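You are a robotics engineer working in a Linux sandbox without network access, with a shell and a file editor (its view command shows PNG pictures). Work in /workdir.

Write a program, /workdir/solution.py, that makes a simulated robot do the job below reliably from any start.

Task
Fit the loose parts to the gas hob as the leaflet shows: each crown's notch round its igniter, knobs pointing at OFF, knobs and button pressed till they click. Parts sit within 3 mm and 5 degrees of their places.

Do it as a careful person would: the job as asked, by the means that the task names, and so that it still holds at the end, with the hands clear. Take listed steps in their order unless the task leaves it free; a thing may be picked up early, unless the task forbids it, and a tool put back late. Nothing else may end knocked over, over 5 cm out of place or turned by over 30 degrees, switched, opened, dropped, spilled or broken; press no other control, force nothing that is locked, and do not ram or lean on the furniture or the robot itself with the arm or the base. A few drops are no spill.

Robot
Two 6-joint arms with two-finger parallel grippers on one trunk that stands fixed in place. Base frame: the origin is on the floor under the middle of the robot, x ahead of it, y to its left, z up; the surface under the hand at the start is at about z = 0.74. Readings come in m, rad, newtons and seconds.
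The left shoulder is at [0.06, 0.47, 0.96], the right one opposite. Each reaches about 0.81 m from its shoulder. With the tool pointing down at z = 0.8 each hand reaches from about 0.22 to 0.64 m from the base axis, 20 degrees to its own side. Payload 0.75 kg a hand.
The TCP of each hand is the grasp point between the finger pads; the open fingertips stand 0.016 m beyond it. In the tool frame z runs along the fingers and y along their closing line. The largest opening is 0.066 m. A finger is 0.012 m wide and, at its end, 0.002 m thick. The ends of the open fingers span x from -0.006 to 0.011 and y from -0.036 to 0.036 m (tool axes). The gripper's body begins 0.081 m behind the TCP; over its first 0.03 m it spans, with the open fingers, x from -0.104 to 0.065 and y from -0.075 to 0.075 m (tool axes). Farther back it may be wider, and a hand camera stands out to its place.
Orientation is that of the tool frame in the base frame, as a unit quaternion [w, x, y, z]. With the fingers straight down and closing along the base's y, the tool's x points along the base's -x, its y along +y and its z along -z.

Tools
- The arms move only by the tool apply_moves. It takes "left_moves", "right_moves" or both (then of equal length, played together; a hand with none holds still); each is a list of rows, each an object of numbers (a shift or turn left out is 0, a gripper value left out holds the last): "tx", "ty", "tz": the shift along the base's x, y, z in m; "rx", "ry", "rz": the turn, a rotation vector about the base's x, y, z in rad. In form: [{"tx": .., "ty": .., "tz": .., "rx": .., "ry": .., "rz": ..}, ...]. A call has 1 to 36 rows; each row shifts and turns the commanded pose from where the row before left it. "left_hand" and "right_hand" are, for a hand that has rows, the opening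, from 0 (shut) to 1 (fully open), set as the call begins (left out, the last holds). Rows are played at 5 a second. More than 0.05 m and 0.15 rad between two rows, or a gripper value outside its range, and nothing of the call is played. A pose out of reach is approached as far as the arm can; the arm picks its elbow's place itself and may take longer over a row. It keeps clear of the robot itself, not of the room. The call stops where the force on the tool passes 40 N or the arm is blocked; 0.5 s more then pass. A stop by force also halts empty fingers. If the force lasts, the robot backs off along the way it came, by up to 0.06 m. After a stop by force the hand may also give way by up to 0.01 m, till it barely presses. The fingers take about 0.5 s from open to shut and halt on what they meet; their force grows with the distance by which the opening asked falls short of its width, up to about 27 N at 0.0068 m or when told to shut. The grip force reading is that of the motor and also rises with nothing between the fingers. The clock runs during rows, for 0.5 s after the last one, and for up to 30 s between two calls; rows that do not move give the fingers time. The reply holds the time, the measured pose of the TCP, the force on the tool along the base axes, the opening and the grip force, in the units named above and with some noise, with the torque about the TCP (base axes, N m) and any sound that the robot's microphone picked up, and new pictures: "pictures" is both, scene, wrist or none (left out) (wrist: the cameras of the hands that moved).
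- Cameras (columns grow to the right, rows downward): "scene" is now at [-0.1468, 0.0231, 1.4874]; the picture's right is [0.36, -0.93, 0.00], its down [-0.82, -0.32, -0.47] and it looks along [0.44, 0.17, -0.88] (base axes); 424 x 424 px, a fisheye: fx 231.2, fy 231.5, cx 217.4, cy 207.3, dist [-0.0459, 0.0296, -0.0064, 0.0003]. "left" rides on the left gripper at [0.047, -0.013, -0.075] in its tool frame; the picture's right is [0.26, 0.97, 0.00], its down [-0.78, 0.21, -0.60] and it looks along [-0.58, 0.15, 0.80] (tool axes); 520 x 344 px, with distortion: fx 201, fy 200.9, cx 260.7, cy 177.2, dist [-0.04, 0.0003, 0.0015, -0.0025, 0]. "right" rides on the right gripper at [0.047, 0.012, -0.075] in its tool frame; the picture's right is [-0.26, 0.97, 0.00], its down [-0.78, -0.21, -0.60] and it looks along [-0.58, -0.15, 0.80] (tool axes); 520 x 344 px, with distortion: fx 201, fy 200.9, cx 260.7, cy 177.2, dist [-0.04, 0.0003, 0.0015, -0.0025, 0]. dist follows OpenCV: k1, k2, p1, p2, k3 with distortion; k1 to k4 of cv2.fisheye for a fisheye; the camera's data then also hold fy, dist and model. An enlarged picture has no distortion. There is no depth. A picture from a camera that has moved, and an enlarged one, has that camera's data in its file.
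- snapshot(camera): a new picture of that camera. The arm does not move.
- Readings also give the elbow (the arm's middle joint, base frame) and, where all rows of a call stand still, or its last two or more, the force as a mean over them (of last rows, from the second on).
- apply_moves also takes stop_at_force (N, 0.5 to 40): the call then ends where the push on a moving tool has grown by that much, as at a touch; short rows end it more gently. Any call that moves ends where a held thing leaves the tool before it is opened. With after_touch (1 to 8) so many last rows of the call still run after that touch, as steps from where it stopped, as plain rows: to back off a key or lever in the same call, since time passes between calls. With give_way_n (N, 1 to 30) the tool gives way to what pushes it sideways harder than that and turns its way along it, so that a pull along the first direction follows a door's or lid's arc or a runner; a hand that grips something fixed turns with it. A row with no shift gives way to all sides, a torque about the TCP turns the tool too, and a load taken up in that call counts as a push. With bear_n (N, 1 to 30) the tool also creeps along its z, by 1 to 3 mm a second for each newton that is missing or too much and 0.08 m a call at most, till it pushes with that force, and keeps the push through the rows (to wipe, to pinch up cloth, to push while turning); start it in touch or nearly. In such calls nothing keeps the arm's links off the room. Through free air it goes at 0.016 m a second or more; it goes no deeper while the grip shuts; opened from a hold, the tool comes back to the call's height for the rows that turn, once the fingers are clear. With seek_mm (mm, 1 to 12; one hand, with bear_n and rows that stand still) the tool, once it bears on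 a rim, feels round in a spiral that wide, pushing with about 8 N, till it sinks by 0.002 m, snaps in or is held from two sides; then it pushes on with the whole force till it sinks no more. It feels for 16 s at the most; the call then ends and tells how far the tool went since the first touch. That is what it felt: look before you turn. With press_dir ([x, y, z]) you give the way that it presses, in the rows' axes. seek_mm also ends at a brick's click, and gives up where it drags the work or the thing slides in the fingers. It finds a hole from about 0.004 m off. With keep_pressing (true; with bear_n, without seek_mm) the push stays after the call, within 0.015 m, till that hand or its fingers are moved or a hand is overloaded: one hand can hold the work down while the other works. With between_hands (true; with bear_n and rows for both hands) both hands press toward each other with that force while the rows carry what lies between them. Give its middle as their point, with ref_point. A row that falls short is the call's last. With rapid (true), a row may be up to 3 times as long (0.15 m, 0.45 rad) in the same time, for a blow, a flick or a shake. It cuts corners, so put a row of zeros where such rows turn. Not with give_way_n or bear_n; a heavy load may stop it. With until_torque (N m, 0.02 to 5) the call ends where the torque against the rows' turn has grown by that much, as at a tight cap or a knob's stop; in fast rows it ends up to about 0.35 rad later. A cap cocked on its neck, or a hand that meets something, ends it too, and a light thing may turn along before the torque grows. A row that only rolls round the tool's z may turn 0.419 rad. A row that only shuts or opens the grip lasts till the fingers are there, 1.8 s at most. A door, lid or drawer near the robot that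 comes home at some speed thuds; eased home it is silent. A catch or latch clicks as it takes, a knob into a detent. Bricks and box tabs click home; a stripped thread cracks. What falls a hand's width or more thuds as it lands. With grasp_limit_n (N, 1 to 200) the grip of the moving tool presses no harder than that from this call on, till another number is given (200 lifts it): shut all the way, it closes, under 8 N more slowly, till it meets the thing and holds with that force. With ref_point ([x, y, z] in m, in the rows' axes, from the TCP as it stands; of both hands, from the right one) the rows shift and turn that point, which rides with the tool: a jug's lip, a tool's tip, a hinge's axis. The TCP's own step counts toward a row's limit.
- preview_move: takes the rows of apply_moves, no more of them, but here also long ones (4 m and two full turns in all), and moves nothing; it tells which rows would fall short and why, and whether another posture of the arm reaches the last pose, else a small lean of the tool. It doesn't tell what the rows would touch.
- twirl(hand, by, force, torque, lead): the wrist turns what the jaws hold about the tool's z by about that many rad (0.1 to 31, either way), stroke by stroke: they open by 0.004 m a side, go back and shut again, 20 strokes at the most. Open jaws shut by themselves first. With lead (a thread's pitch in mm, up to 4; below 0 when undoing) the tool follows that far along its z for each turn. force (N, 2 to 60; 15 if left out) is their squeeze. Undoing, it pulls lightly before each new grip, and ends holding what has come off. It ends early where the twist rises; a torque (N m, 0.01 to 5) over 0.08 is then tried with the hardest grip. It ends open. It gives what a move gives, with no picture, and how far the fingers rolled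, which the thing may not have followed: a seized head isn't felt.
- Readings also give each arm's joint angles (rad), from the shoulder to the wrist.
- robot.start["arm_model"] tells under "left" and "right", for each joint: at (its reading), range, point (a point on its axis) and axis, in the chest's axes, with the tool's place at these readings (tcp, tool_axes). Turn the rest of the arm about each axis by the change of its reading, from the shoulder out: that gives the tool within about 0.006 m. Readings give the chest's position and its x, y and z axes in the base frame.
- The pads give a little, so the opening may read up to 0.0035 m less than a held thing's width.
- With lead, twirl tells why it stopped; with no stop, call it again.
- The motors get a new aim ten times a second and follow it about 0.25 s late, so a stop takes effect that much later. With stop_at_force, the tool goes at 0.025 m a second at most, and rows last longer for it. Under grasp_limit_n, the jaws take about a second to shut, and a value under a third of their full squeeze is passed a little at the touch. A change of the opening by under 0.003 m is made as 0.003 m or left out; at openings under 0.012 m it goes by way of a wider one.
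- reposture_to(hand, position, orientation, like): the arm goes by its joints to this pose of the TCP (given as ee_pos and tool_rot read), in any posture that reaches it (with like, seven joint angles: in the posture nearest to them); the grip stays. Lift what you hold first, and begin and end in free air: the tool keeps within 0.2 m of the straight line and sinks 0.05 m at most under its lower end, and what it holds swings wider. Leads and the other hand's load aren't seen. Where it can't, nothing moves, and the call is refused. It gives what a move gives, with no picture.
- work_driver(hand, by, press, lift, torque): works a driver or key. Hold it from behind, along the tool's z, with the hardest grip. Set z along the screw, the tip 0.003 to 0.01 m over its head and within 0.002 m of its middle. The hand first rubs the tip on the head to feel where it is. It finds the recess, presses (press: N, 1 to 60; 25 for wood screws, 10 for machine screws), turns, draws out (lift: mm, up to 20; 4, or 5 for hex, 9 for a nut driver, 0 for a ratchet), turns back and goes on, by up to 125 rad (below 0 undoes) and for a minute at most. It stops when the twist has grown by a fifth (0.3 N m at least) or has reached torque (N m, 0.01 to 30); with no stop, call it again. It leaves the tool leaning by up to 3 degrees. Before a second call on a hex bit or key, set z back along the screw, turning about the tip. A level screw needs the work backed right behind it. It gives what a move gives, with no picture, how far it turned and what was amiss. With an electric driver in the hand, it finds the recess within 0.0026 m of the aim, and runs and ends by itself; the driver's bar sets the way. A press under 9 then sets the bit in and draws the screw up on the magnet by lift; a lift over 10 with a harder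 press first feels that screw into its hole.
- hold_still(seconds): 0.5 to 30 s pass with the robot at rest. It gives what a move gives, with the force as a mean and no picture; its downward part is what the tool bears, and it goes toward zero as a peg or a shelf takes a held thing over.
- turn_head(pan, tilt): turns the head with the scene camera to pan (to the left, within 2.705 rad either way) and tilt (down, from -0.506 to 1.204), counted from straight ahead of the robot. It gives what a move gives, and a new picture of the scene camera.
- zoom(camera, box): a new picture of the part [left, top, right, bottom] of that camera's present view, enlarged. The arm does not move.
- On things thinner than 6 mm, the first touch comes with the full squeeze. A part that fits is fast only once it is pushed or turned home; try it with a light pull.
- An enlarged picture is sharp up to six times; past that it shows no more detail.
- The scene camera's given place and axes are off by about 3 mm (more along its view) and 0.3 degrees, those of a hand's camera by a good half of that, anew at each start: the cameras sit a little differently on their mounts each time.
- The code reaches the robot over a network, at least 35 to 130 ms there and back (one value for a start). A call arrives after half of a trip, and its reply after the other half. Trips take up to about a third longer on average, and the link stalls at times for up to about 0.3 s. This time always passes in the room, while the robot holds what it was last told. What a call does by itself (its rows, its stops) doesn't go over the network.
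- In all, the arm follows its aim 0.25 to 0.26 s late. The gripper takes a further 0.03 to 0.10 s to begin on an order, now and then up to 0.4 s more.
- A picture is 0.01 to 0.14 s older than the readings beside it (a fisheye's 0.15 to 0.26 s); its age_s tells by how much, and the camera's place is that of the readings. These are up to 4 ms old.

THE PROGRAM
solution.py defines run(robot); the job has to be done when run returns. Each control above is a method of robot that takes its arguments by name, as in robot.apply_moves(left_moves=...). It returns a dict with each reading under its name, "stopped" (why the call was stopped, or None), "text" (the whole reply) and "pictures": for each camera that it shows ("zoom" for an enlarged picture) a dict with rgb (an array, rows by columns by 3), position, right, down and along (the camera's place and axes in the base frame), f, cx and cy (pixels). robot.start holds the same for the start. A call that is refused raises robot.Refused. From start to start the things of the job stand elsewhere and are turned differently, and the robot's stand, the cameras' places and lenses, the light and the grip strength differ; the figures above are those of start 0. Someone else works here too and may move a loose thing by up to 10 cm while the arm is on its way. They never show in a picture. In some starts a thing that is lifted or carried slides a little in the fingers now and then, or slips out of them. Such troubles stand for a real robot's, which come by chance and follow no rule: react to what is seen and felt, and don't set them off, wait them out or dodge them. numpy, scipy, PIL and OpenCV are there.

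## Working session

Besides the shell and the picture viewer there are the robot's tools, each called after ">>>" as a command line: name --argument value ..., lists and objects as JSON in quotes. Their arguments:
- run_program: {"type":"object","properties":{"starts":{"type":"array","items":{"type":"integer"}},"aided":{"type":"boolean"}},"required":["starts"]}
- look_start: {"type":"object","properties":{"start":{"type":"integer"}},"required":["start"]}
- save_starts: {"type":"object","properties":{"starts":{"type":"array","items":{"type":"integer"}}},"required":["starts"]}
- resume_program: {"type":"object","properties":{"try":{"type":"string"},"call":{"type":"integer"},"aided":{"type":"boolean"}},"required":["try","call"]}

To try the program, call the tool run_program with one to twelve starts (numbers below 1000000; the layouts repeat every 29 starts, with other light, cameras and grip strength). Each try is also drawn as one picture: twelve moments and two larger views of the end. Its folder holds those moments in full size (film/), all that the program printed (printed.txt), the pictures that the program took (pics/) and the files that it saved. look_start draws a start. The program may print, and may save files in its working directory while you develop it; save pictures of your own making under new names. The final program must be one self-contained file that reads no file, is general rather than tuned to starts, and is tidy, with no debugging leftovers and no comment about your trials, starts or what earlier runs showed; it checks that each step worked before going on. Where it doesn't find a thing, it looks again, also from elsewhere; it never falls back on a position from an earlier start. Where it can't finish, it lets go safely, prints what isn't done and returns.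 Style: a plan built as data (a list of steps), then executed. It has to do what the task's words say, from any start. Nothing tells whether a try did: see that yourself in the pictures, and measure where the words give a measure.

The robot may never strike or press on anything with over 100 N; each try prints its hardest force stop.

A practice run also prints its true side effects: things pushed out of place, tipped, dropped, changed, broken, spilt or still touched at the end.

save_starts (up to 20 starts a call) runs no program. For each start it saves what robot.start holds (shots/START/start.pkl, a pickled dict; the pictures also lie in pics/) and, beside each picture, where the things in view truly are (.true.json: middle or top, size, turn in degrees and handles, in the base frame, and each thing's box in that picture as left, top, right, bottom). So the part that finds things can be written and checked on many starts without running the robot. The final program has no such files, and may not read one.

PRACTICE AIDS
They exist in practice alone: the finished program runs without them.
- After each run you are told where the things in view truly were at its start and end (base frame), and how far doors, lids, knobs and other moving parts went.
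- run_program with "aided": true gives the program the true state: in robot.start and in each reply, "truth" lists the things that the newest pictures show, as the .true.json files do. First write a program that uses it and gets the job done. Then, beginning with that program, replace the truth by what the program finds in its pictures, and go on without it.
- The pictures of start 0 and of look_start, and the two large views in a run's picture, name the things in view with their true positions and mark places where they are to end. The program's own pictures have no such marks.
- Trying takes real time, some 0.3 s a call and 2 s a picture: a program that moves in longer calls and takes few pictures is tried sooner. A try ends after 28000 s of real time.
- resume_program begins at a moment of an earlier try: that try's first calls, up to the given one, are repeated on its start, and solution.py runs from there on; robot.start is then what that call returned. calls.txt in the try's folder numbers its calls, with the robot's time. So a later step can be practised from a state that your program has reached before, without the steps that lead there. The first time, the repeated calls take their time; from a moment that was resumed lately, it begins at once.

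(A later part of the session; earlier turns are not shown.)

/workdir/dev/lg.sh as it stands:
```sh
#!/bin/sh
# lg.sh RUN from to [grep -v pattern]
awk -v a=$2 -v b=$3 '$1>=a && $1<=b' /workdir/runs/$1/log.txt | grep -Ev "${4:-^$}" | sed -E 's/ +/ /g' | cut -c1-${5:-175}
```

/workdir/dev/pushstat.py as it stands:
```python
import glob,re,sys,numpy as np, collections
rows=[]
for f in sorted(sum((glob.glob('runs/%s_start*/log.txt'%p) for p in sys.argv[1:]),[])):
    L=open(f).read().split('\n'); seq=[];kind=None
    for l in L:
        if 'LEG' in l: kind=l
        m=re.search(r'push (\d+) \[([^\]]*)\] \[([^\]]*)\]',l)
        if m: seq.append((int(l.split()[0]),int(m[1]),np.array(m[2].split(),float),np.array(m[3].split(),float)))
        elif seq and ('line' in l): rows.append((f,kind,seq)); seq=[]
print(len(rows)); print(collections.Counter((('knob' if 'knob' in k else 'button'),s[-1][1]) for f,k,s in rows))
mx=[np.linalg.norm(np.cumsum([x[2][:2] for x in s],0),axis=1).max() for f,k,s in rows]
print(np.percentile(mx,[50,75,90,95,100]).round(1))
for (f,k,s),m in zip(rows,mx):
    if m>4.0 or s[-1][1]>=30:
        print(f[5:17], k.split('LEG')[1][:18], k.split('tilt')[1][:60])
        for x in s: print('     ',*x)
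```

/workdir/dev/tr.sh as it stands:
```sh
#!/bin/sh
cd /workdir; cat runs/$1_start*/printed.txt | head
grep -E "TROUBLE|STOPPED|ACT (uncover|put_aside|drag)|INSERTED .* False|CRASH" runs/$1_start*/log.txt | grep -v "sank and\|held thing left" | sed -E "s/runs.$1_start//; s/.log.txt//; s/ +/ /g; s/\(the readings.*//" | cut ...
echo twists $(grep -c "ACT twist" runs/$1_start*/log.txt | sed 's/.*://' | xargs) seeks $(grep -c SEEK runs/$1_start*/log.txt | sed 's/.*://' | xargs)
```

>>> run_program --starts '[129,132,152,153,154,156,161,162,164,165,167,168]'

```text
start 129: the program ran to its end; ended at 1380 s after 932 calls; force stops 0; side effects: none; picture: runs/046_start129/film.png
truly, at the start (base frame, m): medium burner crown middle [0.563, -0.024, 0.751], turned 177.0 degrees; medium burner cap middle [0.684, -0.155, 0.746], turned -39.0 degrees; pan support middle [0.38, 0.657, 0.763], turned -84.0 degrees; medium burner crown middle [0.35, -0.017, 0.751], turned -134.0 degrees; medium burner cap middle [0.447, -0.315, 0.746], turned -58.0 degrees; pan support middle [0.57, 0.643, 0.763], turned -78.0 degrees; small burner crown middle [0.468, -0.007, 0.751], turned -103.0 degrees; small burner cap middle [0.359, -0.128, 0.746], turned -14.0 degrees; pan support middle [0.44, 0.853, 0.763], turned -137.0 degrees; hob knob middle [0.308, -0.205, 0.752], turned -171.0 degrees; hob knob middle [0.427, -0.207, 0.752], turned 39.0 degrees; hob knob middle [0.511, -0.176, 0.752], turned -145.0 degrees; spark button cap middle [0.481, -0.117, 0.748], turned -44.0 degrees; gas hob middle [0.49, 0.3, 0.773], turned -90.0 degrees
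truly, at the end (base frame, m): medium burner crown middle [0.578, 0.165, 0.798], turned -90.0 degrees; medium burner cap middle [0.577, 0.165, 0.81], turned -68.0 degrees; pan support middle [0.403, 0.359, 0.809], turned -180.0 degrees; medium burner crown middle [0.577, 0.445, 0.798], turned -90.0 degrees; medium burner cap middle [0.576, 0.445, 0.81], turned 31.0 degrees; pan support middle [0.577, 0.444, 0.809], turned 180.0 degrees; small burner crown middle [0.402, 0.36, 0.798], turned -90.0 degrees; small burner cap middle [0.403, 0.359, 0.81], turned 107.0 degrees; pan support middle [0.579, 0.164, 0.809], turned 90.0 degrees; hob knob middle [0.352, 0.105, 0.801], turned -90.0 degrees; hob knob middle [0.352, 0.215, 0.801], turned -91.0 degrees; hob knob middle [0.352, 0.16, 0.801], turned -90.0 degrees; spark button cap middle [0.435, 0.105, 0.797], turned -14.0 degrees; gas hob middle [0.49, 0.3, 0.773], turned -90.0 degrees

start 132: the program ran to its end; ended at 1244 s after 864 calls; force stops 0; side effects: none; picture: runs/046_start132/film.png
truly, at the start (base frame, m): medium burner crown middle [0.562, 0.047, 0.751], turned 17.0 degrees; medium burner cap middle [0.412, -0.084, 0.746], turned -100.0 degrees; pan support middle [0.322, 0.691, 0.763], turned -84.0 degrees; medium burner crown middle [0.288, 0.012, 0.751], turned -177.0 degrees; medium burner cap middle [0.542, -0.155, 0.746], turned 172.0 degrees; pan support middle [0.601, 0.74, 0.763], turned -161.0 degrees; small burner crown middle [0.507, -0.053, 0.751], turned 91.0 degrees; small burner cap middle [0.415, 0.022, 0.746], turned 150.0 degrees; pan support middle [0.467, 0.941, 0.763], turned -80.0 degrees; hob knob middle [0.281, -0.107, 0.752], turned -10.0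 degrees; hob knob middle [0.376, -0.162, 0.752], turned -81.0 degrees; hob knob middle [0.519, -0.242, 0.752], turned 178.0 degrees; spark button cap middle [0.31, -0.231, 0.748], turned 157.0 degrees; gas hob middle [0.44, 0.35, 0.773], turned -90.0 degrees
truly, at the end (base frame, m): medium burner crown middle [0.528, 0.215, 0.798], turned -89.0 degrees; medium burner cap middle [0.528, 0.494, 0.81], turned -11.0 degrees; pan support middle [0.528, 0.215, 0.809], turned -180.0 degrees; medium burner crown middle [0.527, 0.494, 0.798], turned -89.0 degrees; medium burner cap middle [0.528, 0.215, 0.81], turned -144.0 degrees; pan support middle [0.353, 0.41, 0.809], turned -90.0 degrees; small burner crown middle [0.353, 0.41, 0.798], turned -90.0 degrees; small burner cap middle [0.353, 0.409, 0.81], turned -30.0 degrees; pan support middle [0.529, 0.494, 0.809], turned 180.0 degrees; hob knob middle [0.302, 0.265, 0.801], turned -90.0 degrees; hob knob middle [0.302, 0.21, 0.801], turned -90.0 degrees; hob knob middle [0.302, 0.155, 0.801], turned -90.0 degrees; spark button cap middle [0.385, 0.155, 0.797], turned 9.0 degrees; gas hob middle [0.44, 0.35, 0.773], turned -90.0 degrees

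start 152: the program ran to its end; ended at 1312 s after 871 calls; force stops 0; side effects: none; picture: runs/046_start152/film.png
truly, at the start (base frame, m): medium burner crown middle [0.612, -0.088, 0.751], turned 161.0 degrees; medium burner cap middle [0.487, -0.209, 0.746], turned 95.0 degrees; pan support middle [0.386, 0.594, 0.763], turned -92.0 degrees; medium burner crown middle [0.324, -0.083, 0.751], turned 105.0 degrees; medium burner cap middle [0.336, -0.265, 0.746], turned 77.0 degrees; pan support middle [0.651, 0.63, 0.763], turned -120.0 degrees; small burner crown middle [0.447, -0.061, 0.751], turned -87.0 degrees; small burner cap middle [0.542, -0.343, 0.746], turned -10.0 degrees; pan support middle [0.428, 0.803, 0.763], turned -8.0 degrees; hob knob middle [0.389, -0.18, 0.752], turned 157.0 degrees; hob knob middle [0.415, -0.255, 0.752], turned -120.0 degrees; hob knob middle [0.394, -0.383, 0.752], turned 36.0 degrees; spark button cap middle [0.593, -0.285, 0.748], turned -87.0 degrees; gas hob middle [0.49, 0.25, 0.773], turned -90.0 degrees
truly, at the end (base frame, m): medium burner crown middle [0.579, 0.114, 0.798], turned -90.0 degrees; medium burner cap middle [0.58, 0.395, 0.81], turned 140.0 degrees; pan support middle [0.403, 0.309, 0.809], turned -180.0 degrees; medium burner crown middle [0.579, 0.395, 0.798], turned -90.0 degrees; medium burner cap middle [0.579, 0.114, 0.81], turned 123.0 degrees; pan support middle [0.579, 0.114, 0.809], turned 180.0 degrees; small burner crown middle [0.402, 0.31, 0.798], turned -91.0 degrees; small burner cap middle [0.401, 0.311, 0.81], turned 125.0 degrees; pan support middle [0.579, 0.394, 0.809], turned -90.0 degrees; hob knob middle [0.352, 0.165, 0.801], turned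 -91.0 degrees; hob knob middle [0.352, 0.11, 0.801], turned -89.0 degrees; hob knob middle [0.352, 0.055, 0.801], turned -92.0 degrees; spark button cap middle [0.435, 0.055, 0.797], turned -85.0 degrees; gas hob middle [0.49, 0.25, 0.773], turned -90.0 degrees

start 153: the program ran to its end; ended at 1419 s after 933 calls; force stops 0; side effects: none; picture: runs/046_start153/film.png
truly, at the start (base frame, m): medium burner crown middle [0.577, -0.031, 0.751], turned -36.0 degrees; medium burner cap middle [0.482, -0.131, 0.746], turned 178.0 degrees; pan support middle [0.369, 0.687, 0.763], turned 162.0 degrees; medium burner crown middle [0.361, -0.073, 0.751], turned 23.0 degrees; medium burner cap middle [0.617, -0.133, 0.746], turned 100.0 degrees; pan support middle [0.604, 0.656, 0.763], turned -108.0 degrees; small burner crown middle [0.468, -0.013, 0.751], turned -50.0 degrees; small burner cap middle [0.347, -0.311, 0.746], turned -120.0 degrees; pan support middle [0.541, 0.898, 0.763], turned -142.0 degrees; hob knob middle [0.344, -0.195, 0.752], turned -23.0 degrees; hob knob middle [0.5, -0.233, 0.752], turned -139.0 degrees; hob knob middle [0.633, -0.298, 0.752], turned -21.0 degrees; spark button cap middle [0.281, -0.139, 0.748], turned 179.0 degrees; gas hob middle [0.49, 0.3, 0.773], turned -90.0 degrees
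truly, at the end (base frame, m): medium burner crown middle [0.577, 0.166, 0.798], turned -89.0 degrees; medium burner cap middle [0.578, 0.446, 0.81], turned -36.0 degrees; pan support middle [0.401, 0.359, 0.809], turned 90.0 degrees; medium burner crown middle [0.577, 0.446, 0.798], turned -90.0 degrees; medium burner cap middle [0.577, 0.166, 0.81], turned -107.0 degrees; pan support middle [0.578, 0.164, 0.809], turned 180.0 degrees; small burner crown middle [0.402, 0.36, 0.798], turned -91.0 degrees; small burner cap middle [0.402, 0.36, 0.81], turned -163.0 degrees; pan support middle [0.577, 0.444, 0.809], turned 180.0 degrees; hob knob middle [0.352, 0.16, 0.801], turned -90.0 degrees; hob knob middle [0.352, 0.215, 0.801], turned -88.0 degrees; hob knob middle [0.352, 0.105, 0.801], turned -90.0 degrees; spark button cap middle [0.435, 0.105, 0.797], turned -164.0 degrees; gas hob middle [0.49, 0.3, 0.773], turned -90.0 degrees

start 154: the program ran to its end; ended at 1226 s after 854 calls; force stops 0; side effects: none; picture: runs/046_start154/film.png
truly, at the start (base frame, m): medium burner crown middle [0.532, 0.031, 0.751], turned -5.0 degrees; medium burner cap middle [0.286, -0.206, 0.746], turned -32.0 degrees; pan support middle [0.348, 0.725, 0.763], turned -88.0 degrees; medium burner crown middle [0.299, 0.055, 0.751], turned 178.0 degrees; medium burner cap middle [0.549, -0.209, 0.746], turned 112.0 degrees; pan support middle [0.561, 0.704, 0.763], turned -84.0 degrees; small burner crown middle [0.43, 0.023, 0.751], turned -97.0 degrees; small burner cap middle [0.457, -0.066, 0.746], turned -170.0 degrees; pan support middle [0.483, 0.9, 0.763], turned -88.0 degrees; hob knob middle [0.267, -0.041, 0.752], turned -98.0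 degrees; hob knob middle [0.326, -0.045, 0.752], turned 94.0 degrees; hob knob middle [0.396, -0.176, 0.752], turned -111.0 degrees; spark button cap middle [0.607, -0.071, 0.748], turned -56.0 degrees; gas hob middle [0.44, 0.35, 0.773], turned -90.0 degrees; gas hob leaflet middle [0.782, 0.251, 0.873], turned -85.0 degrees
truly, at the end (base frame, m): medium burner crown middle [0.528, 0.212, 0.798], turned -90.0 degrees; medium burner cap middle [0.529, 0.212, 0.81], turned 55.0 degrees; pan support middle [0.528, 0.212, 0.809], turned -180.0 degrees; medium burner crown middle [0.527, 0.494, 0.798], turned -91.0 degrees; medium burner cap middle [0.527, 0.493, 0.81], turned -112.0 degrees; pan support middle [0.353, 0.408, 0.809], turned 180.0 degrees; small burner crown middle [0.353, 0.41, 0.798], turned -90.0 degrees; small burner cap middle [0.353, 0.41, 0.81], turned -125.0 degrees; pan support middle [0.529, 0.494, 0.809], turned -90.0 degrees; hob knob middle [0.302, 0.209, 0.801], turned -91.0 degrees; hob knob middle [0.302, 0.264, 0.801], turned -90.0 degrees; hob knob middle [0.302, 0.154, 0.801], turned -90.0 degrees; spark button cap middle [0.385, 0.154, 0.797], turned 37.0 degrees; gas hob middle [0.44, 0.349, 0.773], turned -90.0 degrees

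start 156: the program ran to its end; ended at 1316 s after 880 calls; force stops 1, the hardest at 40 N; side effects: none; picture: runs/046_start156/film.png
truly, at the start (base frame, m): medium burner crown middle [0.616, 0.102, 0.751], turned 174.0 degrees; medium burner cap middle [0.386, -0.2, 0.746], turned -30.0 degrees; pan support middle [0.362, 0.788, 0.763], turned -110.0 degrees; medium burner crown middle [0.309, 0.034, 0.751], turned -149.0 degrees; medium burner cap middle [0.572, -0.092, 0.746], turned 145.0 degrees; pan support middle [0.684, 0.854, 0.763], turned -159.0 degrees; small burner crown middle [0.423, 0.025, 0.751], turned -121.0 degrees; small burner cap middle [0.469, -0.066, 0.746], turned -129.0 degrees; pan support middle [0.379, 1.002, 0.763], turned 175.0 degrees; hob knob middle [0.285, -0.182, 0.752], turned 105.0 degrees; hob knob middle [0.28, -0.059, 0.752], turned -123.0 degrees; hob knob middle [0.566, -0.204, 0.752], turned 124.0 degrees; spark button cap middle [0.547, 0.047, 0.748], turned -62.0 degrees; gas hob middle [0.44, 0.4, 0.773], turned -90.0 degrees; gas hob leaflet middle [0.771, 0.429, 0.873], turned -89.0 degrees
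truly, at the end (base frame, m): medium burner crown middle [0.529, 0.265, 0.798], turned -90.0 degrees; medium burner cap middle [0.528, 0.544, 0.81], turned -44.0 degrees; pan support middle [0.529, 0.264, 0.809], turned 180.0 degrees; medium burner crown middle [0.528, 0.545, 0.798], turned -90.0 degrees; medium burner cap middle [0.529, 0.264, 0.81], turned -141.0 degrees; pan support middle [0.529, 0.546, 0.809], turned -90.0 degrees; small burner crown middle [0.351, 0.46, 0.798], turned -90.0 degrees; small burner cap middle [0.351, 0.46, 0.81], turned -68.0 degrees; pan support middle [0.352, 0.461, 0.809], turned -90.0 degrees; hob knob middle [0.302, 0.26, 0.801], turned -90.0 degrees; hob knob middle [0.302, 0.315, 0.801], turned -90.0 degrees; hob knob middle [0.302, 0.205, 0.801], turned -89.0 degrees; spark button cap middle [0.385, 0.205, 0.797], turned -137.0 degrees; gas hob middle [0.44, 0.4, 0.773], turned -90.0 degrees

start 161: the program ran to its end; ended at 1385 s after 939 calls; force stops 0; side effects: none; picture: runs/046_start161/film.png
truly, at the start (base frame, m): medium burner crown middle [0.562, 0.047, 0.751], turned 17.0 degrees; medium burner cap middle [0.412, -0.084, 0.746], turned -100.0 degrees; pan support middle [0.322, 0.691, 0.763], turned -84.0 degrees; medium burner crown middle [0.288, 0.012, 0.751], turned -177.0 degrees; medium burner cap middle [0.542, -0.155, 0.746], turned 172.0 degrees; pan support middle [0.601, 0.74, 0.763], turned -161.0 degrees; small burner crown middle [0.507, -0.053, 0.751], turned 91.0 degrees; small burner cap middle [0.415, 0.022, 0.746], turned 150.0 degrees; pan support middle [0.467, 0.941, 0.763], turned -80.0 degrees; hob knob middle [0.281, -0.107, 0.752], turned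 -10.0 degrees; hob knob middle [0.376, -0.162, 0.752], turned -81.0 degrees; hob knob middle [0.519, -0.242, 0.752], turned 178.0 degrees; spark button cap middle [0.31, -0.231, 0.748], turned 157.0 degrees; gas hob middle [0.44, 0.35, 0.773], turned -90.0 degrees
truly, at the end (base frame, m): medium burner crown middle [0.529, 0.215, 0.798], turned -89.0 degrees; medium burner cap middle [0.527, 0.495, 0.81], turned -12.0 degrees; pan support middle [0.527, 0.215, 0.809], turned -180.0 degrees; medium burner crown middle [0.527, 0.495, 0.798], turned -90.0 degrees; medium burner cap middle [0.529, 0.216, 0.81], turned -144.0 degrees; pan support middle [0.352, 0.41, 0.809], turned -90.0 degrees; small burner crown middle [0.351, 0.41, 0.798], turned -91.0 degrees; small burner cap middle [0.352, 0.41, 0.81], turned 45.0 degrees; pan support middle [0.529, 0.494, 0.809], turned -180.0 degrees; hob knob middle [0.302, 0.265, 0.801], turned -91.0 degrees; hob knob middle [0.302, 0.21, 0.801], turned -90.0 degrees; hob knob middle [0.302, 0.155, 0.801], turned -91.0 degrees; spark button cap middle [0.385, 0.155, 0.797], turned 151.0 degrees; gas hob middle [0.44, 0.35, 0.773], turned -90.0 degrees

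start 162: the program ran to its end; ended at 1314 s after 865 calls; force stops 0; side effects: none; picture: runs/046_start162/film.png
truly, at the start (base frame, m): medium burner crown middle [0.57, 0.029, 0.751], turned 36.0 degrees; medium burner cap middle [0.535, -0.212, 0.746], turned 51.0 degrees; pan support middle [0.28, 0.705, 0.763], turned -80.0 degrees; medium burner crown middle [0.345, 0.0, 0.751], turned -103.0 degrees; medium burner cap middle [0.558, -0.088, 0.746], turned 120.0 degrees; pan support middle [0.525, 0.714, 0.763], turned -92.0 degrees; small burner crown middle [0.439, 0.015, 0.751], turned -177.0 degrees; small burner cap middle [0.34, -0.288, 0.746], turned 59.0 degrees; pan support middle [0.452, 0.908, 0.763], turned 138.0 degrees; hob knob middle [0.302, -0.219, 0.752], turned -87.0 degrees; hob knob middle [0.391, -0.086, 0.752], turned -8.0 degrees; hob knob middle [0.315, -0.137, 0.752], turned -155.0 degrees; gas hob middle [0.39, 0.35, 0.773], turned -90.0 degrees; gas hob leaflet middle [0.746, 0.263, 0.873], turned -92.0 degrees
truly, at the end (base frame, m): medium burner crown middle [0.478, 0.216, 0.798], turned -91.0 degrees; medium burner cap middle [0.476, 0.495, 0.81], turned -175.0 degrees; pan support middle [0.302, 0.411, 0.809], turned 180.0 degrees; medium burner crown middle [0.477, 0.495, 0.798], turned -90.0 degrees; medium burner cap middle [0.478, 0.216, 0.81], turned 121.0 degrees; pan support middle [0.478, 0.216, 0.809], turned 180.0 degrees; small burner crown middle [0.303, 0.41, 0.798], turned -90.0 degrees; small burner cap middle [0.303, 0.41, 0.81], turned 105.0 degrees; pan support middle [0.477, 0.496, 0.809], turned -180.0 degrees; hob knob middle [0.252, 0.155, 0.801], turned -89.0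 degrees; hob knob middle [0.252, 0.21, 0.801], turned -90.0 degrees; hob knob middle [0.252, 0.265, 0.801], turned -90.0 degrees; spark button cap middle [0.335, 0.155, 0.797], turned -129.0 degrees; gas hob middle [0.39, 0.35, 0.773], turned -90.0 degrees

start 164: the program ran to its end; ended at 1224 s after 858 calls; force stops 0; side effects: none; picture: runs/046_start164/film.png
truly, at the start (base frame, m): medium burner crown middle [0.514, -0.036, 0.751], turned 92.0 degrees; medium burner cap middle [0.302, -0.206, 0.746], turned -97.0 degrees; pan support middle [0.296, 0.799, 0.763], turned -70.0 degrees; medium burner crown middle [0.323, -0.022, 0.751], turned -80.0 degrees; medium burner cap middle [0.498, -0.142, 0.746], turned 30.0 degrees; pan support middle [0.551, 0.656, 0.763], turned 145.0 degrees; small burner crown middle [0.43, -0.013, 0.751], turned -85.0 degrees; small burner cap middle [0.554, -0.306, 0.746], turned 27.0 degrees; pan support middle [0.546, 0.852, 0.763], turned 3.0 degrees; hob knob middle [0.326, -0.286, 0.752], turned -73.0 degrees; hob knob middle [0.379, -0.121, 0.752], turned -172.0 degrees; hob knob middle [0.407, -0.215, 0.752], turned -91.0 degrees; spark button cap middle [0.617, -0.047, 0.748], turned 118.0 degrees; gas hob middle [0.44, 0.3, 0.773], turned -90.0 degrees
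truly, at the end (base frame, m): medium burner crown middle [0.529, 0.165, 0.798], turned -90.0 degrees; medium burner cap middle [0.529, 0.444, 0.81], turned -8.0 degrees; pan support middle [0.352, 0.361, 0.809], turned 180.0 degrees; medium burner crown middle [0.529, 0.445, 0.798], turned -90.0 degrees; medium burner cap middle [0.53, 0.165, 0.81], turned 90.0 degrees; pan support middle [0.528, 0.165, 0.809], turned 90.0 degrees; small burner crown middle [0.352, 0.36, 0.798], turned -91.0 degrees; small burner cap middle [0.352, 0.36, 0.81], turned 148.0 degrees; pan support middle [0.529, 0.444, 0.809], turned -90.0 degrees; hob knob middle [0.302, 0.105, 0.801], turned -90.0 degrees; hob knob middle [0.302, 0.16, 0.801], turned -90.0 degrees; hob knob middle [0.302, 0.215, 0.801], turned -90.0 degrees; spark button cap middle [0.385, 0.105, 0.797], turned 162.0 degrees; gas hob middle [0.44, 0.3, 0.773], turned -90.0 degrees

start 165: the program ran to its end; ended at 1385 s after 873 calls; force stops 0; side effects: none; picture: runs/046_start165/film.png
truly, at the start (base frame, m): medium burner crown middle [0.577, -0.052, 0.751], turned 159.0 degrees; medium burner cap middle [0.521, -0.17, 0.746], turned 57.0 degrees; pan support middle [0.412, 0.632, 0.763], turned -83.0 degrees; medium burner crown middle [0.365, -0.075, 0.751], turned -153.0 degrees; medium burner cap middle [0.591, -0.33, 0.746], turned 171.0 degrees; pan support middle [0.646, 0.61, 0.763], turned 72.0 degrees; small burner crown middle [0.465, -0.04, 0.751], turned -97.0 degrees; small burner cap middle [0.406, -0.201, 0.746], turned -14.0 degrees; pan support middle [0.522, 0.828, 0.763], turned -27.0 degrees; hob knob middle [0.333, -0.165, 0.752], turned -145.0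 degrees; hob knob middle [0.305, -0.23, 0.752], turned 86.0 degrees; hob knob middle [0.493, -0.297, 0.752], turned -31.0 degrees; spark button cap middle [0.662, -0.228, 0.748], turned 128.0 degrees; gas hob middle [0.49, 0.25, 0.773], turned -90.0 degrees
truly, at the end (base frame, m): medium burner crown middle [0.577, 0.116, 0.798], turned -90.0 degrees; medium burner cap middle [0.578, 0.116, 0.81], turned 57.0 degrees; pan support middle [0.401, 0.311, 0.809], turned -180.0 degrees; medium burner crown middle [0.578, 0.395, 0.798], turned -90.0 degrees; medium burner cap middle [0.577, 0.395, 0.81], turned -84.0 degrees; pan support middle [0.578, 0.395, 0.809], turned 0.0 degrees; small burner crown middle [0.401, 0.311, 0.798], turned -90.0 degrees; small burner cap middle [0.401, 0.311, 0.81], turned 46.0 degrees; pan support middle [0.579, 0.115, 0.809], turned -90.0 degrees; hob knob middle [0.352, 0.165, 0.801], turned -91.0 degrees; hob knob middle [0.352, 0.055, 0.801], turned -92.0 degrees; hob knob middle [0.352, 0.11, 0.801], turned -91.0 degrees; spark button cap middle [0.435, 0.055, 0.797], turned 174.0 degrees; gas hob middle [0.49, 0.25, 0.773], turned -90.0 degrees

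start 167: the program ran to its end; ended at 1446 s after 924 calls; force stops 0; side effects: none; picture: runs/046_start167/film.png
truly, at the start (base frame, m): medium burner crown middle [0.604, -0.082, 0.751], turned 178.0 degrees; medium burner cap middle [0.49, -0.367, 0.746], turned -99.0 degrees; pan support middle [0.42, 0.595, 0.763], turned -73.0 degrees; medium burner crown middle [0.337, -0.095, 0.751], turned 124.0 degrees; medium burner cap middle [0.638, -0.179, 0.746], turned -18.0 degrees; pan support middle [0.674, 0.658, 0.763], turned -112.0 degrees; small burner crown middle [0.471, -0.046, 0.751], turned -23.0 degrees; small burner cap middle [0.483, -0.136, 0.746], turned -160.0 degrees; pan support middle [0.462, 0.783, 0.763], turned 176.0 degrees; hob knob middle [0.371, -0.219, 0.752], turned 20.0 degrees; hob knob middle [0.387, -0.35, 0.752], turned -43.0 degrees; hob knob middle [0.542, -0.241, 0.752], turned -8.0 degrees; spark button cap middle [0.313, -0.205, 0.748], turned 105.0 degrees; gas hob middle [0.49, 0.25, 0.773], turned -90.0 degrees
truly, at the end (base frame, m): medium burner crown middle [0.578, 0.115, 0.798], turned -90.0 degrees; medium burner cap middle [0.576, 0.396, 0.81], turned -38.0 degrees; pan support middle [0.402, 0.311, 0.809], turned -180.0 degrees; medium burner crown middle [0.577, 0.396, 0.798], turned -90.0 degrees; medium burner cap middle [0.579, 0.115, 0.81], turned 120.0 degrees; pan support middle [0.579, 0.394, 0.809], turned 180.0 degrees; small burner crown middle [0.402, 0.31, 0.798], turned -90.0 degrees; small burner cap middle [0.401, 0.311, 0.81], turned -25.0 degrees; pan support middle [0.579, 0.114, 0.809], turned 90.0 degrees; hob knob middle [0.352, 0.165, 0.801], turned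 -90.0 degrees; hob knob middle [0.352, 0.11, 0.801], turned -92.0 degrees; hob knob middle [0.352, 0.055, 0.801], turned -90.0 degrees; spark button cap middle [0.435, 0.055, 0.797], turned 146.0 degrees; gas hob middle [0.49, 0.25, 0.773], turned -90.0 degrees

start 168: the program ran to its end; ended at 1350 s after 941 calls; force stops 0; side effects: none; picture: runs/046_start168/film.png
truly, at the start (base frame, m): medium burner crown middle [0.627, -0.145, 0.751], turned -99.0 degrees; medium burner cap middle [0.418, -0.222, 0.746], turned -5.0 degrees; pan support middle [0.322, 0.571, 0.763], turned -82.0 degrees; medium burner crown middle [0.32, -0.163, 0.751], turned -170.0 degrees; medium burner cap middle [0.609, -0.412, 0.746], turned 123.0 degrees; pan support middle [0.503, 0.599, 0.763], turned -86.0 degrees; small burner crown middle [0.507, -0.115, 0.751], turned -50.0 degrees; small burner cap middle [0.443, -0.321, 0.746], turned 22.0 degrees; pan support middle [0.449, 0.779, 0.763], turned 166.0 degrees; hob knob middle [0.409, -0.147, 0.752], turned 125.0 degrees; hob knob middle [0.403, -0.415, 0.752], turned -139.0 degrees; hob knob middle [0.332, -0.268, 0.752], turned -76.0 degrees; spark button cap middle [0.541, -0.29, 0.748], turned -162.0 degrees; gas hob middle [0.44, 0.2, 0.773], turned -90.0 degrees
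truly, at the end (base frame, m): medium burner crown middle [0.528, 0.066, 0.798], turned -91.0 degrees; medium burner cap middle [0.528, 0.066, 0.81], turned 55.0 degrees; pan support middle [0.528, 0.344, 0.809], turned 180.0 degrees; medium burner crown middle [0.528, 0.345, 0.798], turned -90.0 degrees; medium burner cap middle [0.527, 0.345, 0.81], turned -131.0 degrees; pan support middle [0.351, 0.261, 0.809], turned 180.0 degrees; small burner crown middle [0.352, 0.259, 0.798], turned -90.0 degrees; small burner cap middle [0.352, 0.259, 0.81], turned 127.0 degrees; pan support middle [0.529, 0.064, 0.809], turned 0.0 degrees; hob knob middle [0.302, 0.115, 0.801], turned -90.0 degrees; hob knob middle [0.302, 0.005, 0.801], turned -88.0 degrees; hob knob middle [0.302, 0.06, 0.801], turned -89.0 degrees; spark button cap middle [0.385, 0.005, 0.797], turned -72.0 degrees
```

```bash
cd /workdir; sh dev/tr.sh 046; python3 dev/pushstat.py 046; for f in runs/046_start*/log.txt; do grep -m1 " HOB " $f | grep -o "float64([0-9.]*)\|, 0\.5)" | tr -d 'float()' | sed 's/^64//' | xargs; done | xargs; n=$(grep -m1 STOPPED runs/046_start156/log.txt | awk '{print $1}'); sh dev/lg.sh 046_start156 $((n-6)) $((n+4)) "fit " 150; echo; awk '/F \[/{s=$0; sub(/.*F \[/,"",s); sub(/\].*/,"",s); split(s,a," "); if (a[1]^2+a[2]^2>300) print}' runs/046_start154/log.txt | sed -E 's/ +/ /g' | cut -c1-120 | head -20
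```

```text
132: 201 TROUBLE the medium cap isn't where it was
153: 320 TROUBLE the part slipped out of the fingers
153: 321 TROUBLE the small cap isn't where it was
154: 383 TROUBLE the part slipped out of the fingers
154: 384 TROUBLE the medium cap isn't where it was
156: 503 STOPPED apply_moves stopped in row 3 (left hand): the force on the tool passed its limit at 40 N 
165: 101 TROUBLE the small crown isn't where it was
167: 149 TROUBLE the part slipped out of the fingers
167: 150 TROUBLE the small crown isn't where it was
168: 790 INSERTED right knob False [-0.2 -0.3 3.8 -7.5 3.3 3.0]
twists 1 0 0 0 0 0 4 1 0 0 0 3 seeks 1 0 2 0 2 0 1 0 1 2 0 1
45
Counter({('knob', 15): 18, ('knob', 10): 9, ('button', 10): 9, ('knob', 20): 6, ('button', 15): 3})
[0.6 0.9 1.2 1.3 2.1]
0.95 0.95 0.99 0.95 0.99 0.95 0.99 0.98 0.96 0.93 0.9 0.96 0.97 0.96 0.99 0.91 0.98 0.96 0.96 0.98 0.96 0.97 0.97 0.99
 497 steer [-0.1 0.6 0.3] dz 0.0 F [-17. -7. 4.]
 498 steer [0.2 0.5 0.0] dz 0.0 F [-17. -6. 5.]
 499 steer [-2.0 -1.2 -15.3] dz -13.8 F [-18. -6. 6.]
 500 steer [-2.5 -1.0 -16.6] dz 15.3 F [21. 8. -7.]
 501 steer [-1.2 -0.5 -3.6] dz 16.6 F [17. 6. -7.]
 502 grip 0.0 -> 5.6 [-0.0 -0.0 0.4 -0.3 -0.4 0.1]
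 503 STOPPED apply_moves stopped in row 3 (left hand): the force on the tool passed its limit at 40 N (the readings are from after the stop); the comm
 503 line [-3.8 -1.2 -27.3 -0.6 1.8 0.1] F [-8. -2. 1.] n 1
 504 line [-1.2 -1.5 -11.5 -0.8 0.6 0.1] F [ 23. 9. -11.] n 1
 505 cross left [0.493 0.769 0.825] miss [2.1 1.1 9.9 1.3 -0.1 0.1]
 506 HELD pan support slid [0.3 0.3 0.5 -0.0 -0.2 0.8] at [57.5 421.2 810.6] yaw -0.6 tilt 1.7

 509 settle True [1.2 -0.1 1.8 0.1 -0.1 0.1] F [13. 12. -4.] n 4
 542 settle True [1.3 -1.3 -1.1 -0.5 -0.0 -0.2] F [ 8. -17. -5.] n 2
 599 settle True [0.5 1.2 0.0 -0.2 0.0 0.0] F [ 7. -18. -5.] n 3
 736 settle True [1.8 -0.4 -0.9 -0.4 -0.1 -0.3] F [21. 16. -6.] n 3
 738 settle True [-0.4 -0.2 0.1 -0.1 0.0 0.2] F [19. 16. -6.] n 1
 740 steer [0.3 1.2 -0.2] dz -19.4 F [-14. -11. 5.]
```

```bash
cd /workdir; ls; ls src dev; wc -l src/*; cat dev/mk.sh; ls runs 2>/dev/null | tail -30
```

```text
dev
pics
runs
shots
solution.py
src
src_bak1
src_bak2
src_bak3
src_bak4
src_bak5
src_bak6
src_bak7
src_bak8
start0
tools
view
dev:
base0.py
bundle.py
camp.py
chk.py
drops.sh
e1.py
e2.py
e3.py
e4.py
e5.py
e6.py
e7.py
e8.py
ed.py
errdata.pkl
held.py
hist.py
hist2.py
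hobfit.pkl
hook.py
ins.py
jumps.py
kin0.py
kn.py
lg.sh
lib.py
mk.sh
mkx.sh
pushstat.py
rec.py
sheet.py
sum.py
t1.py
t10.py
t11.py
t12.py
t13.py
t14.py
t15.py
t16.py
t17.py
t18.py
t19.py
t2.py
t20.py
t21.py
t22.py
t23.py
t24.py
t25.py
t26.py
t27.py
t28.py
t3.py
t30.py
t31.py
t32.py
t33.py
t34.py
t35.py
t36.py
t37.py
t4.py
t40.py
t41.py
t42.py
t43.py
t44.py
t45.py
t5.py
t50.py
t51.py
t52.py
t53.py
t54.py
t6.py
t60.py
t61.py
t62.py
t63.py
t64.py
t65.py
t66.py
t67.py
t7.py
t8.py
t9.py
tr.sh
v0.py
vf.py
x1.py
x_camp.py
x_drag.py
x_drop.py
x_far.py
x_flip.py
x_flip2.py
x_push.py
x_push2.py
x_right.py
x_rim.py
x_topple.py

src:
a_head.py
b_picture.py
c_edges.py
d_gripper.py
e_arm.py
f_hob.py
g_parts.py
h_arm.py
i_room.py
j_plan.py
k_move.py
l_find.py
m_job.py
   129 src/a_head.py
    77 src/b_picture.py
   230 src/c_edges.py
    61 src/d_gripper.py
    54 src/e_arm.py
    68 src/f_hob.py
   411 src/g_parts.py
   293 src/h_arm.py
   313 src/i_room.py
    52 src/j_plan.py
    74 src/k_move.py
   243 src/l_find.py
   338 src/m_job.py
  2343 total
#!/bin/sh
# mk.sh            -> final solution.py ; mk.sh dbg [extra.py] -> with debug hooks
cd /workdir; cat src/[a-z]_*.py | python3 -c "import sys; open('solution.py','w').write(sys.stdin.read().rstrip()+'\n')"
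if [ "$1" = dbg ]; then cat dev/hook.py $2 >> solution.py; fi
python3 -c "import ast; ast.parse(open('solution.py').read())"
040_start26
040_start3
040_start8
041_start22
042_start22
043_start22
044_start122
044_start123
044_start124
044_start125
044_start126
044_start127
044_start128
044_start129
044_start130
044_start131
044_start132
044_start133
046_start129
046_start132
046_start152
046_start153
046_start154
046_start156
046_start161
046_start162
046_start164
046_start165
046_start167
046_start168
```

```bash
cd /workdir; cat src/m_job.py
```

```text
# ---------------------------------------------------------------- the job

# How a part may have slid and swivelled in the fingers, in the tool's axes.
IN_HAND = np.diag(np.square(np.r_[mm(3, 1, 3), np.array([2, 15, 3]) * DEG]))
# What passes as seated, within the 3 mm and 5 degrees that are allowed; a part that turns freely is set closer.
ABOVE, ASKEW, ASKEW_IF_FREE = 2.3 * MM, 4 * DEG, 2 * DEG
TRIES = 16                # the most actions for one step


class Job(Finder):
    """Handles the parts."""

    def __init__(self, robot):
        super().__init__(robot)
        self.done = set()
        self.undone = set()       # steps whose parts have just been taken off again
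        self.tries = dict.fromkeys(STEPS, 0)
        self.troubles = dict.fromkeys(STEPS, "not seen to be right")
        self.heard = {step: [] for step in STEPS}
        self.misses = []          # arms and tool poses with which a part wasn't seen or got

    @property
    def clicked(self):
        return self.link.sounds[-1:] == ["snap"]

    # Taking and leaving

    def approach(self, leg):
        """Brings the open fingers right above a part, measuring it on the way; gives the height left to its hold."""
        arm, part, planned = leg.arm, leg.part, leg.part.place
        clear = (part.kind.height - part.kind.hold + 16 * MM) * UP
        self.travel(arm, shifted(planned @ leg.grasp @ pose([0, 0, -0.05]), mm(0, 0, 15)), part.kind.approach)
        for keep, above in ((3, 6 * MM), (1, 0)):
            if not self.measure(arm, part, keep):
                self.misses.append((arm, planned @ leg.grasp))
                self.lose(part)
            change = gap(planned, part.place)
            if norm(change[:3]) > 15 * MM or norm(change[3:]) > 12 * DEG:
                raise Trouble(f"the {part.kind.name} lies otherwise than planned for")
            arm.settle(shifted(part.place @ leg.grasp, clear + above * UP), 2 * MM, 3.5 * MM)
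        return clear

    def take(self, leg):
        arm, part, kind = leg.arm, leg.part, leg.part.kind
        clear = self.approach(leg)
        tool = part.place @ leg.grasp
        hold = carry(tool, PAD)
        arm.steer(PAD, hold + clear - mm(0, 0, 5))
        arm.trim(PAD, hold + clear - mm(0, 0, 7), 0.6 * MM)
        for _ in range(3):
            arm.steer(PAD, hold)
            miss = hold - carry(arm.tool, PAD)
            if norm(miss[:2]) < 1.2 * MM and abs(miss[2]) < 1.3 * MM:
                break
            if miss[2] < 0 and arm.wrench[2] > 12:          # the fingers stand on something
                arm.line(shifted(arm.tool, MM * UP))
                break
        arm.grip(0)
        if abs(arm.opening + 1.8 * MM - kind.span(leg.grasp)) > 2.5 * MM:
            self.misses.append((arm, tool))
            self.let_go(arm, kind.approach)
            raise Trouble(f"the fingers missed the {kind.name}")
        grip = inverse(arm.tool) @ part.place
        grip[1, 3] -= carry(grip @ leg.grasp, PAD)[1]       # the fingers have centred it
        self.held = Hold(arm, part, grip)

    def lift(self):
        """Raises the part in hand. One that lies too far out for that is drawn nearer; one that is stuck is let go."""
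        arm, part = self.held.arm, self.held.part
        if self.room.way_out(part).any():
            arm.settle(shifted(arm.tool, self.room.way_out(part) + 2 * MM * UP), 2 * MM, 3 * MM, tries=3)
        before = arm.tool
        for nearer in mm(0, 15, 30) if self.room.stands(part.place) else [0]:
            arm.line(shifted(before, 30 * MM * UP + nearer * arm.inward(before)))
            if arm.tool[2, 3] - before[2, 3] > 10 * MM:
                return
        self.let_go(arm, part.kind.release)
        raise Trouble(f"the {part.kind.name} is stuck")

    def let_go(self, arm, opening):
        arm.line(arm.tool)
        arm.grip(opening)
        self.held = None
        arm.line(shifted(arm.tool, mm(0, 0, 30)))

    def measure_held(self):
        """Finds how the part lies in the fingers, and where they are over the hob."""
        arm, part, grip = self.held.arm, self.held.part, self.held.grip
        part.place = arm.tool @ grip
        close = arm.look(part.surroundings)
        axes = both_axes(arm.mount[:3, :3].T) @ lever(grip[:3, 3] - PAD)
        fit, _ = part.kind.fit(close, inverse(arm.mount) @ grip, axes @ IN_HAND @ axes.T, 8, part.turn_known)
        if fit.matched < TRACKED:
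            raise Trouble(f"the {part.kind.name} doesn't lie in the fingers as it should")
        self.held.grip = arm.mount @ fit.place
        self.place_by_hob(arm, part, close, fit)

    def over(self, goal, height):
        """The tool's pose that holds the part this high over a place."""
        return shifted(goal @ inverse(self.held.grip), height * UP)

    def line_up(self, leg, height):
        """Brings the part in hand right over its goal, making up for how it lies in the fingers."""
        arm, terrain = leg.arm, Terrain(self.room, without=leg.part)
        for _ in range(4):
            self.measure_held()
            if hand_costs(arm, self.over(leg.goal, 0)[None], terrain, leg.part.kind.release) > max(7, leg.cost + 2):
                raise Trouble(f"the {leg.part.kind.name} has slid too far in the fingers")
            miss = gap(arm.tool, self.over(leg.goal, height))
            arm.settle(self.over(leg.goal, height), 1.5 * MM, 2.5 * MM)
            if not leg.final or (norm(miss[:3]) < 5 * MM and norm(miss[3:]) < 2 * DEG):
                return

    def set_down(self, goal, result=None):
        """Lowers the part in hand on a free spot that it hangs over."""
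        arm, part = self.held.arm, self.held.part
        arm.lower(self.held.grip[:3, 3], goal[:3, 3])
        part.place = upright(goal, self.room.floor(goal[:3, 3]))
        if result:
            part.kind, part.place, part.turn_known = result.kind, result.place, result.turn_known
        self.let_go(arm, part.kind.release)

    def put_aside(self):
        """Leaves the part in hand on a free spot nearby, with the hand turned as it is."""
        self.lift()
        arm, part = self.held.arm, self.held.part
        place, terrain = arm.tool @ self.held.grip, Terrain(self.room, without=part)
        goals = free_spots(self.room, part.kind, terrain, [place[:3, 3]])[:150]
        goals[:, :3, :3] = place[:3, :3]
        goals[:, 2, 3] += part.kind.radius * np.sin(lean(place))
        costs = hand_costs(arm, goals @ inverse(self.held.grip), terrain, part.kind.release)
        goal = goals[np.argmin(costs + 5 * norm(goals[:, :3, 3] - place[:3, 3]))]
        self.travel(arm, self.over(goal, 35 * MM))
        arm.settle(self.over(goal, 12 * MM), 2 * MM, 3 * MM)
        part.turn_known = not part.kind.period
        self.set_down(goal)

    def drag(self, part):
        """Draws a round part that is hard to get at nearer, or out from under the plate's rim; tells whether it did."""
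        usual = choose_grasp(self.arms, self.room, part, [part.place], part.kind.approach)
        if usual.cost < AWKWARD_COST or not (isinstance(part.kind, (Disc, PushFit)) and self.room.stands(part.place)):
            return False
        leg = choose_drag(self.arms, self.room, part)
        if leg.cost > min(usual.cost, HIGHEST_COST):
            return False
        self.take(leg)
        leg.arm.settle(self.over(leg.goal, MM), 4 * MM, 3 * MM, tries=2)
        part.place = upright(leg.arm.tool @ self.held.grip, part.place[2, 3])
        self.let_go(leg.arm, part.kind.approach)
        return True

    # Fitting

    def insert(self, step, goal):
        """Lowers the part in hand into its seat; tells whether a picture shows that it has gone in."""
        arm, foot, seat = self.held.arm, self.held.grip[:3, 3], goal[:3, 3]
        inside = min(step.depth - 1.2 * MM, 3.5 * MM)
        arm.steer(foot, seat + (step.depth + 3 * MM) * UP)
        arm.trim(foot, seat + step.depth * UP, 0.4 * MM)
        if arm.lower(foot, seat) > inside:
            arm.feel_for_hole(foot)
        self.measure_held()
        miss = self.held.part.place[:3, 3] - seat
        return miss[2] < inside and norm(miss[:2]) < 3.5 * MM

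    def bring(self, step, part, direct=True):
        """Takes a part to its seat, or a leg nearer to it."""
        if not part.turn_known and not self.examine(part):
            self.lose(part)
        if self.drag(part):
            return
        if part.kind is step.kind:
            seat = self.room.hob @ step.seat
            leg = choose_leg(self.arms, self.room, part, seat, self.misses, direct and part.turn_known)
        else:
            leg = choose_tipping(self.arms, self.room, part)
        if leg.cost > HIGHEST_COST:
            self.give_up(part)
        arm, entry = leg.arm, step.entry if leg.final else 12 * MM
        self.take(leg)
        self.lift()
        self.travel(arm, self.over(leg.goal, entry + 25 * MM))
        for _ in range(3):
            self.line_up(leg, entry)
            if not leg.final:
                return self.set_down(leg.goal, leg.result)
            if self.insert(step, leg.goal):
                return self.let_go(arm, part.kind.release)
            self.lift()
        raise Trouble(f"the {part.kind.name} doesn't go into its seat")

    def uncover(self, step, part):
        """Takes off the uppermost of the parts that lie over a step's own."""
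        while step.covers(self.room):
            part = step.covers(self.room)[0]
            step = part.step
        self.done.discard(step)
        self.undone.add(step)
        self.bring(step, part, direct=False)

    def twist(self, step, part):
        """Turns a seated part toward its right heading."""
        def goal():
            return turned(part.place, -np.clip(step.offset(self.room, part)[2], -45 * DEG, 45 * DEG))

        leg = choose_grasp(self.arms, self.room, part, [part.place, goal()], part.kind.approach)
        if leg.cost > HIGHEST_COST:
            return self.bring(step, part)
        self.take(leg)
        self.measure_held()
        leg.arm.settle(self.over(goal(), 0), MM, 2 * MM, tries=3)
        part.place = leg.arm.tool @ self.held.grip
        self.let_go(leg.arm, part.kind.release)

    def press_home(self, step, part):
        """Presses on the top of a seated part with the shut fingers, harder and harder till it clicks."""
        leg = choose_grasp(self.arms, self.room, part, [part.place], part.kind.approach)
        if leg.cost > HIGHEST_COST:
            raise Trouble(f"no hand can get at the {step.name}")
        arm = leg.arm
        self.approach(leg)
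        arm.grip(0)
        arm.trim(TIP, part.top, MM)
        arm.lower(TIP, part.top)
        for force in range(10, 40, 5):
            if self.clicked or norm(carry(arm.tool, TIP) - part.top) > 7 * MM or arm.push(TIP, force)["stopped"]:
                break
        arm.line(shifted(arm.tool, mm(0, 0, 35)))

    # Steps

    def remedy(self, step, part):
        """What has to be done about a part that has been measured at its seat; None if it is right."""
        shift, tilt, yaw = step.offset(self.room, part)
        covered = step.covers(self.room)
        free = not covered and not self.clicked and part.kind is not SUPPORT
        ease = 1.5 if covered or part.kind.clicks else 1
        if norm(shift[:2]) > ease * step.play or abs(shift[2]) > ease * ABOVE or tilt > ease * 3 * DEG:
            return self.uncover if covered else self.bring
        if abs(yaw) > (ASKEW_IF_FREE if free else ASKEW):
            return self.twist if free else self.uncover if covered else self.bring
        return self.press_home if part.kind.clicks and not self.clicked else None

    def inspect(self, step, part):
        """The remedy for a part at its seat; what looks amiss is looked at from a second side.

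        A covered part has passed before and shows little, so it takes both views to reject it.
        """
        remedies = []
        for _ in self.sights(part, slant=0.35):
            remedies.append(self.remedy(step, part))
            if remedies[-1] in (None, self.press_home) or len(remedies) == 2:
                return remedies[-1]
        if step.covers(self.room):
            return None
        return remedies[-1] if remedies else self.lose(part)

    def part_for(self, step):
        """The step's own part, else the free one that is easiest to fit; None if there is none."""
        def effort(part):
            if part.step or step.is_near(self.room, part):
                return 0
            return 1 + choose_leg(self.arms, self.room, part, self.room.hob @ step.seat).cost

        own = [part for part in self.room.parts if part.step is step]
        free = [part for part in self.room.parts if part.kind.proper is step.kind and not (part.step or part.given_up)]
        part = min(own or free, key=effort, default=None)
        if part:
            part.step = step
        return part

    def recover(self):
        """Frees the hand after a trouble, and looks for a part that has been lost."""
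        if self.held:
            arm, part = self.held.arm, self.held.part
            arm.grip(0)
            part.place = arm.tool @ self.held.grip
            if arm.opening < 0.5 * part.kind.width:
                self.held = None
                self.lose(part)
            self.put_aside()
        if self.lost_at is not None:
            self.find(len(self.room.parts) + 1)

    def do(self, step):
        """Works at a step till a picture shows that it is done, or it has been tried often enough."""
        self.link.sounds = self.heard[step]
        self.done.discard(step)
        for part in self.room.parts:
            part.given_up = False
        while self.tries[step] < TRIES:
            try:
                self.recover()
                part = self.part_for(step)
                if not part:
                    self.troubles[step] = f"no {step.kind.name} was found that a hand can get at"
                    return
                action = self.inspect(step, part) if step.is_near(self.room, part) else self.bring
                if not action:
                    self.done.add(step)
                    return
                action(step, part)
            except SETBACKS as trouble:
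                self.troubles[step] = str(trouble)
            self.tries[step] += 1

    def work(self, plan):
        """Goes through the plan, and back in it to any part that had to be taken off again."""
        position = 0
        while position < len(plan):
            step = plan[position]
            if step.after in (None, *(done.name for done in self.done)):
                self.do(step)
            position = min([position + 1, *map(plan.index, self.undone)])
            self.undone.clear()

    def withdraw(self):
        """Puts down what is still in hand and takes both hands out of the way."""
        for _ in range(3):
            try:
                if self.held:
                    self.recover()
                return self.park()
            except SETBACKS as trouble:
                print(f"While withdrawing: {trouble}")


def run(robot):
    job = Job(robot)
    try:
        job.survey()
        job.work(PLAN)
    except SETBACKS as trouble:
        print(f"Stopped: {trouble}")
    job.withdraw()
    for step in STEPS:
        if step not in job.done:
            print(f"Not done: {step.name} ({job.troubles[step]})")
```

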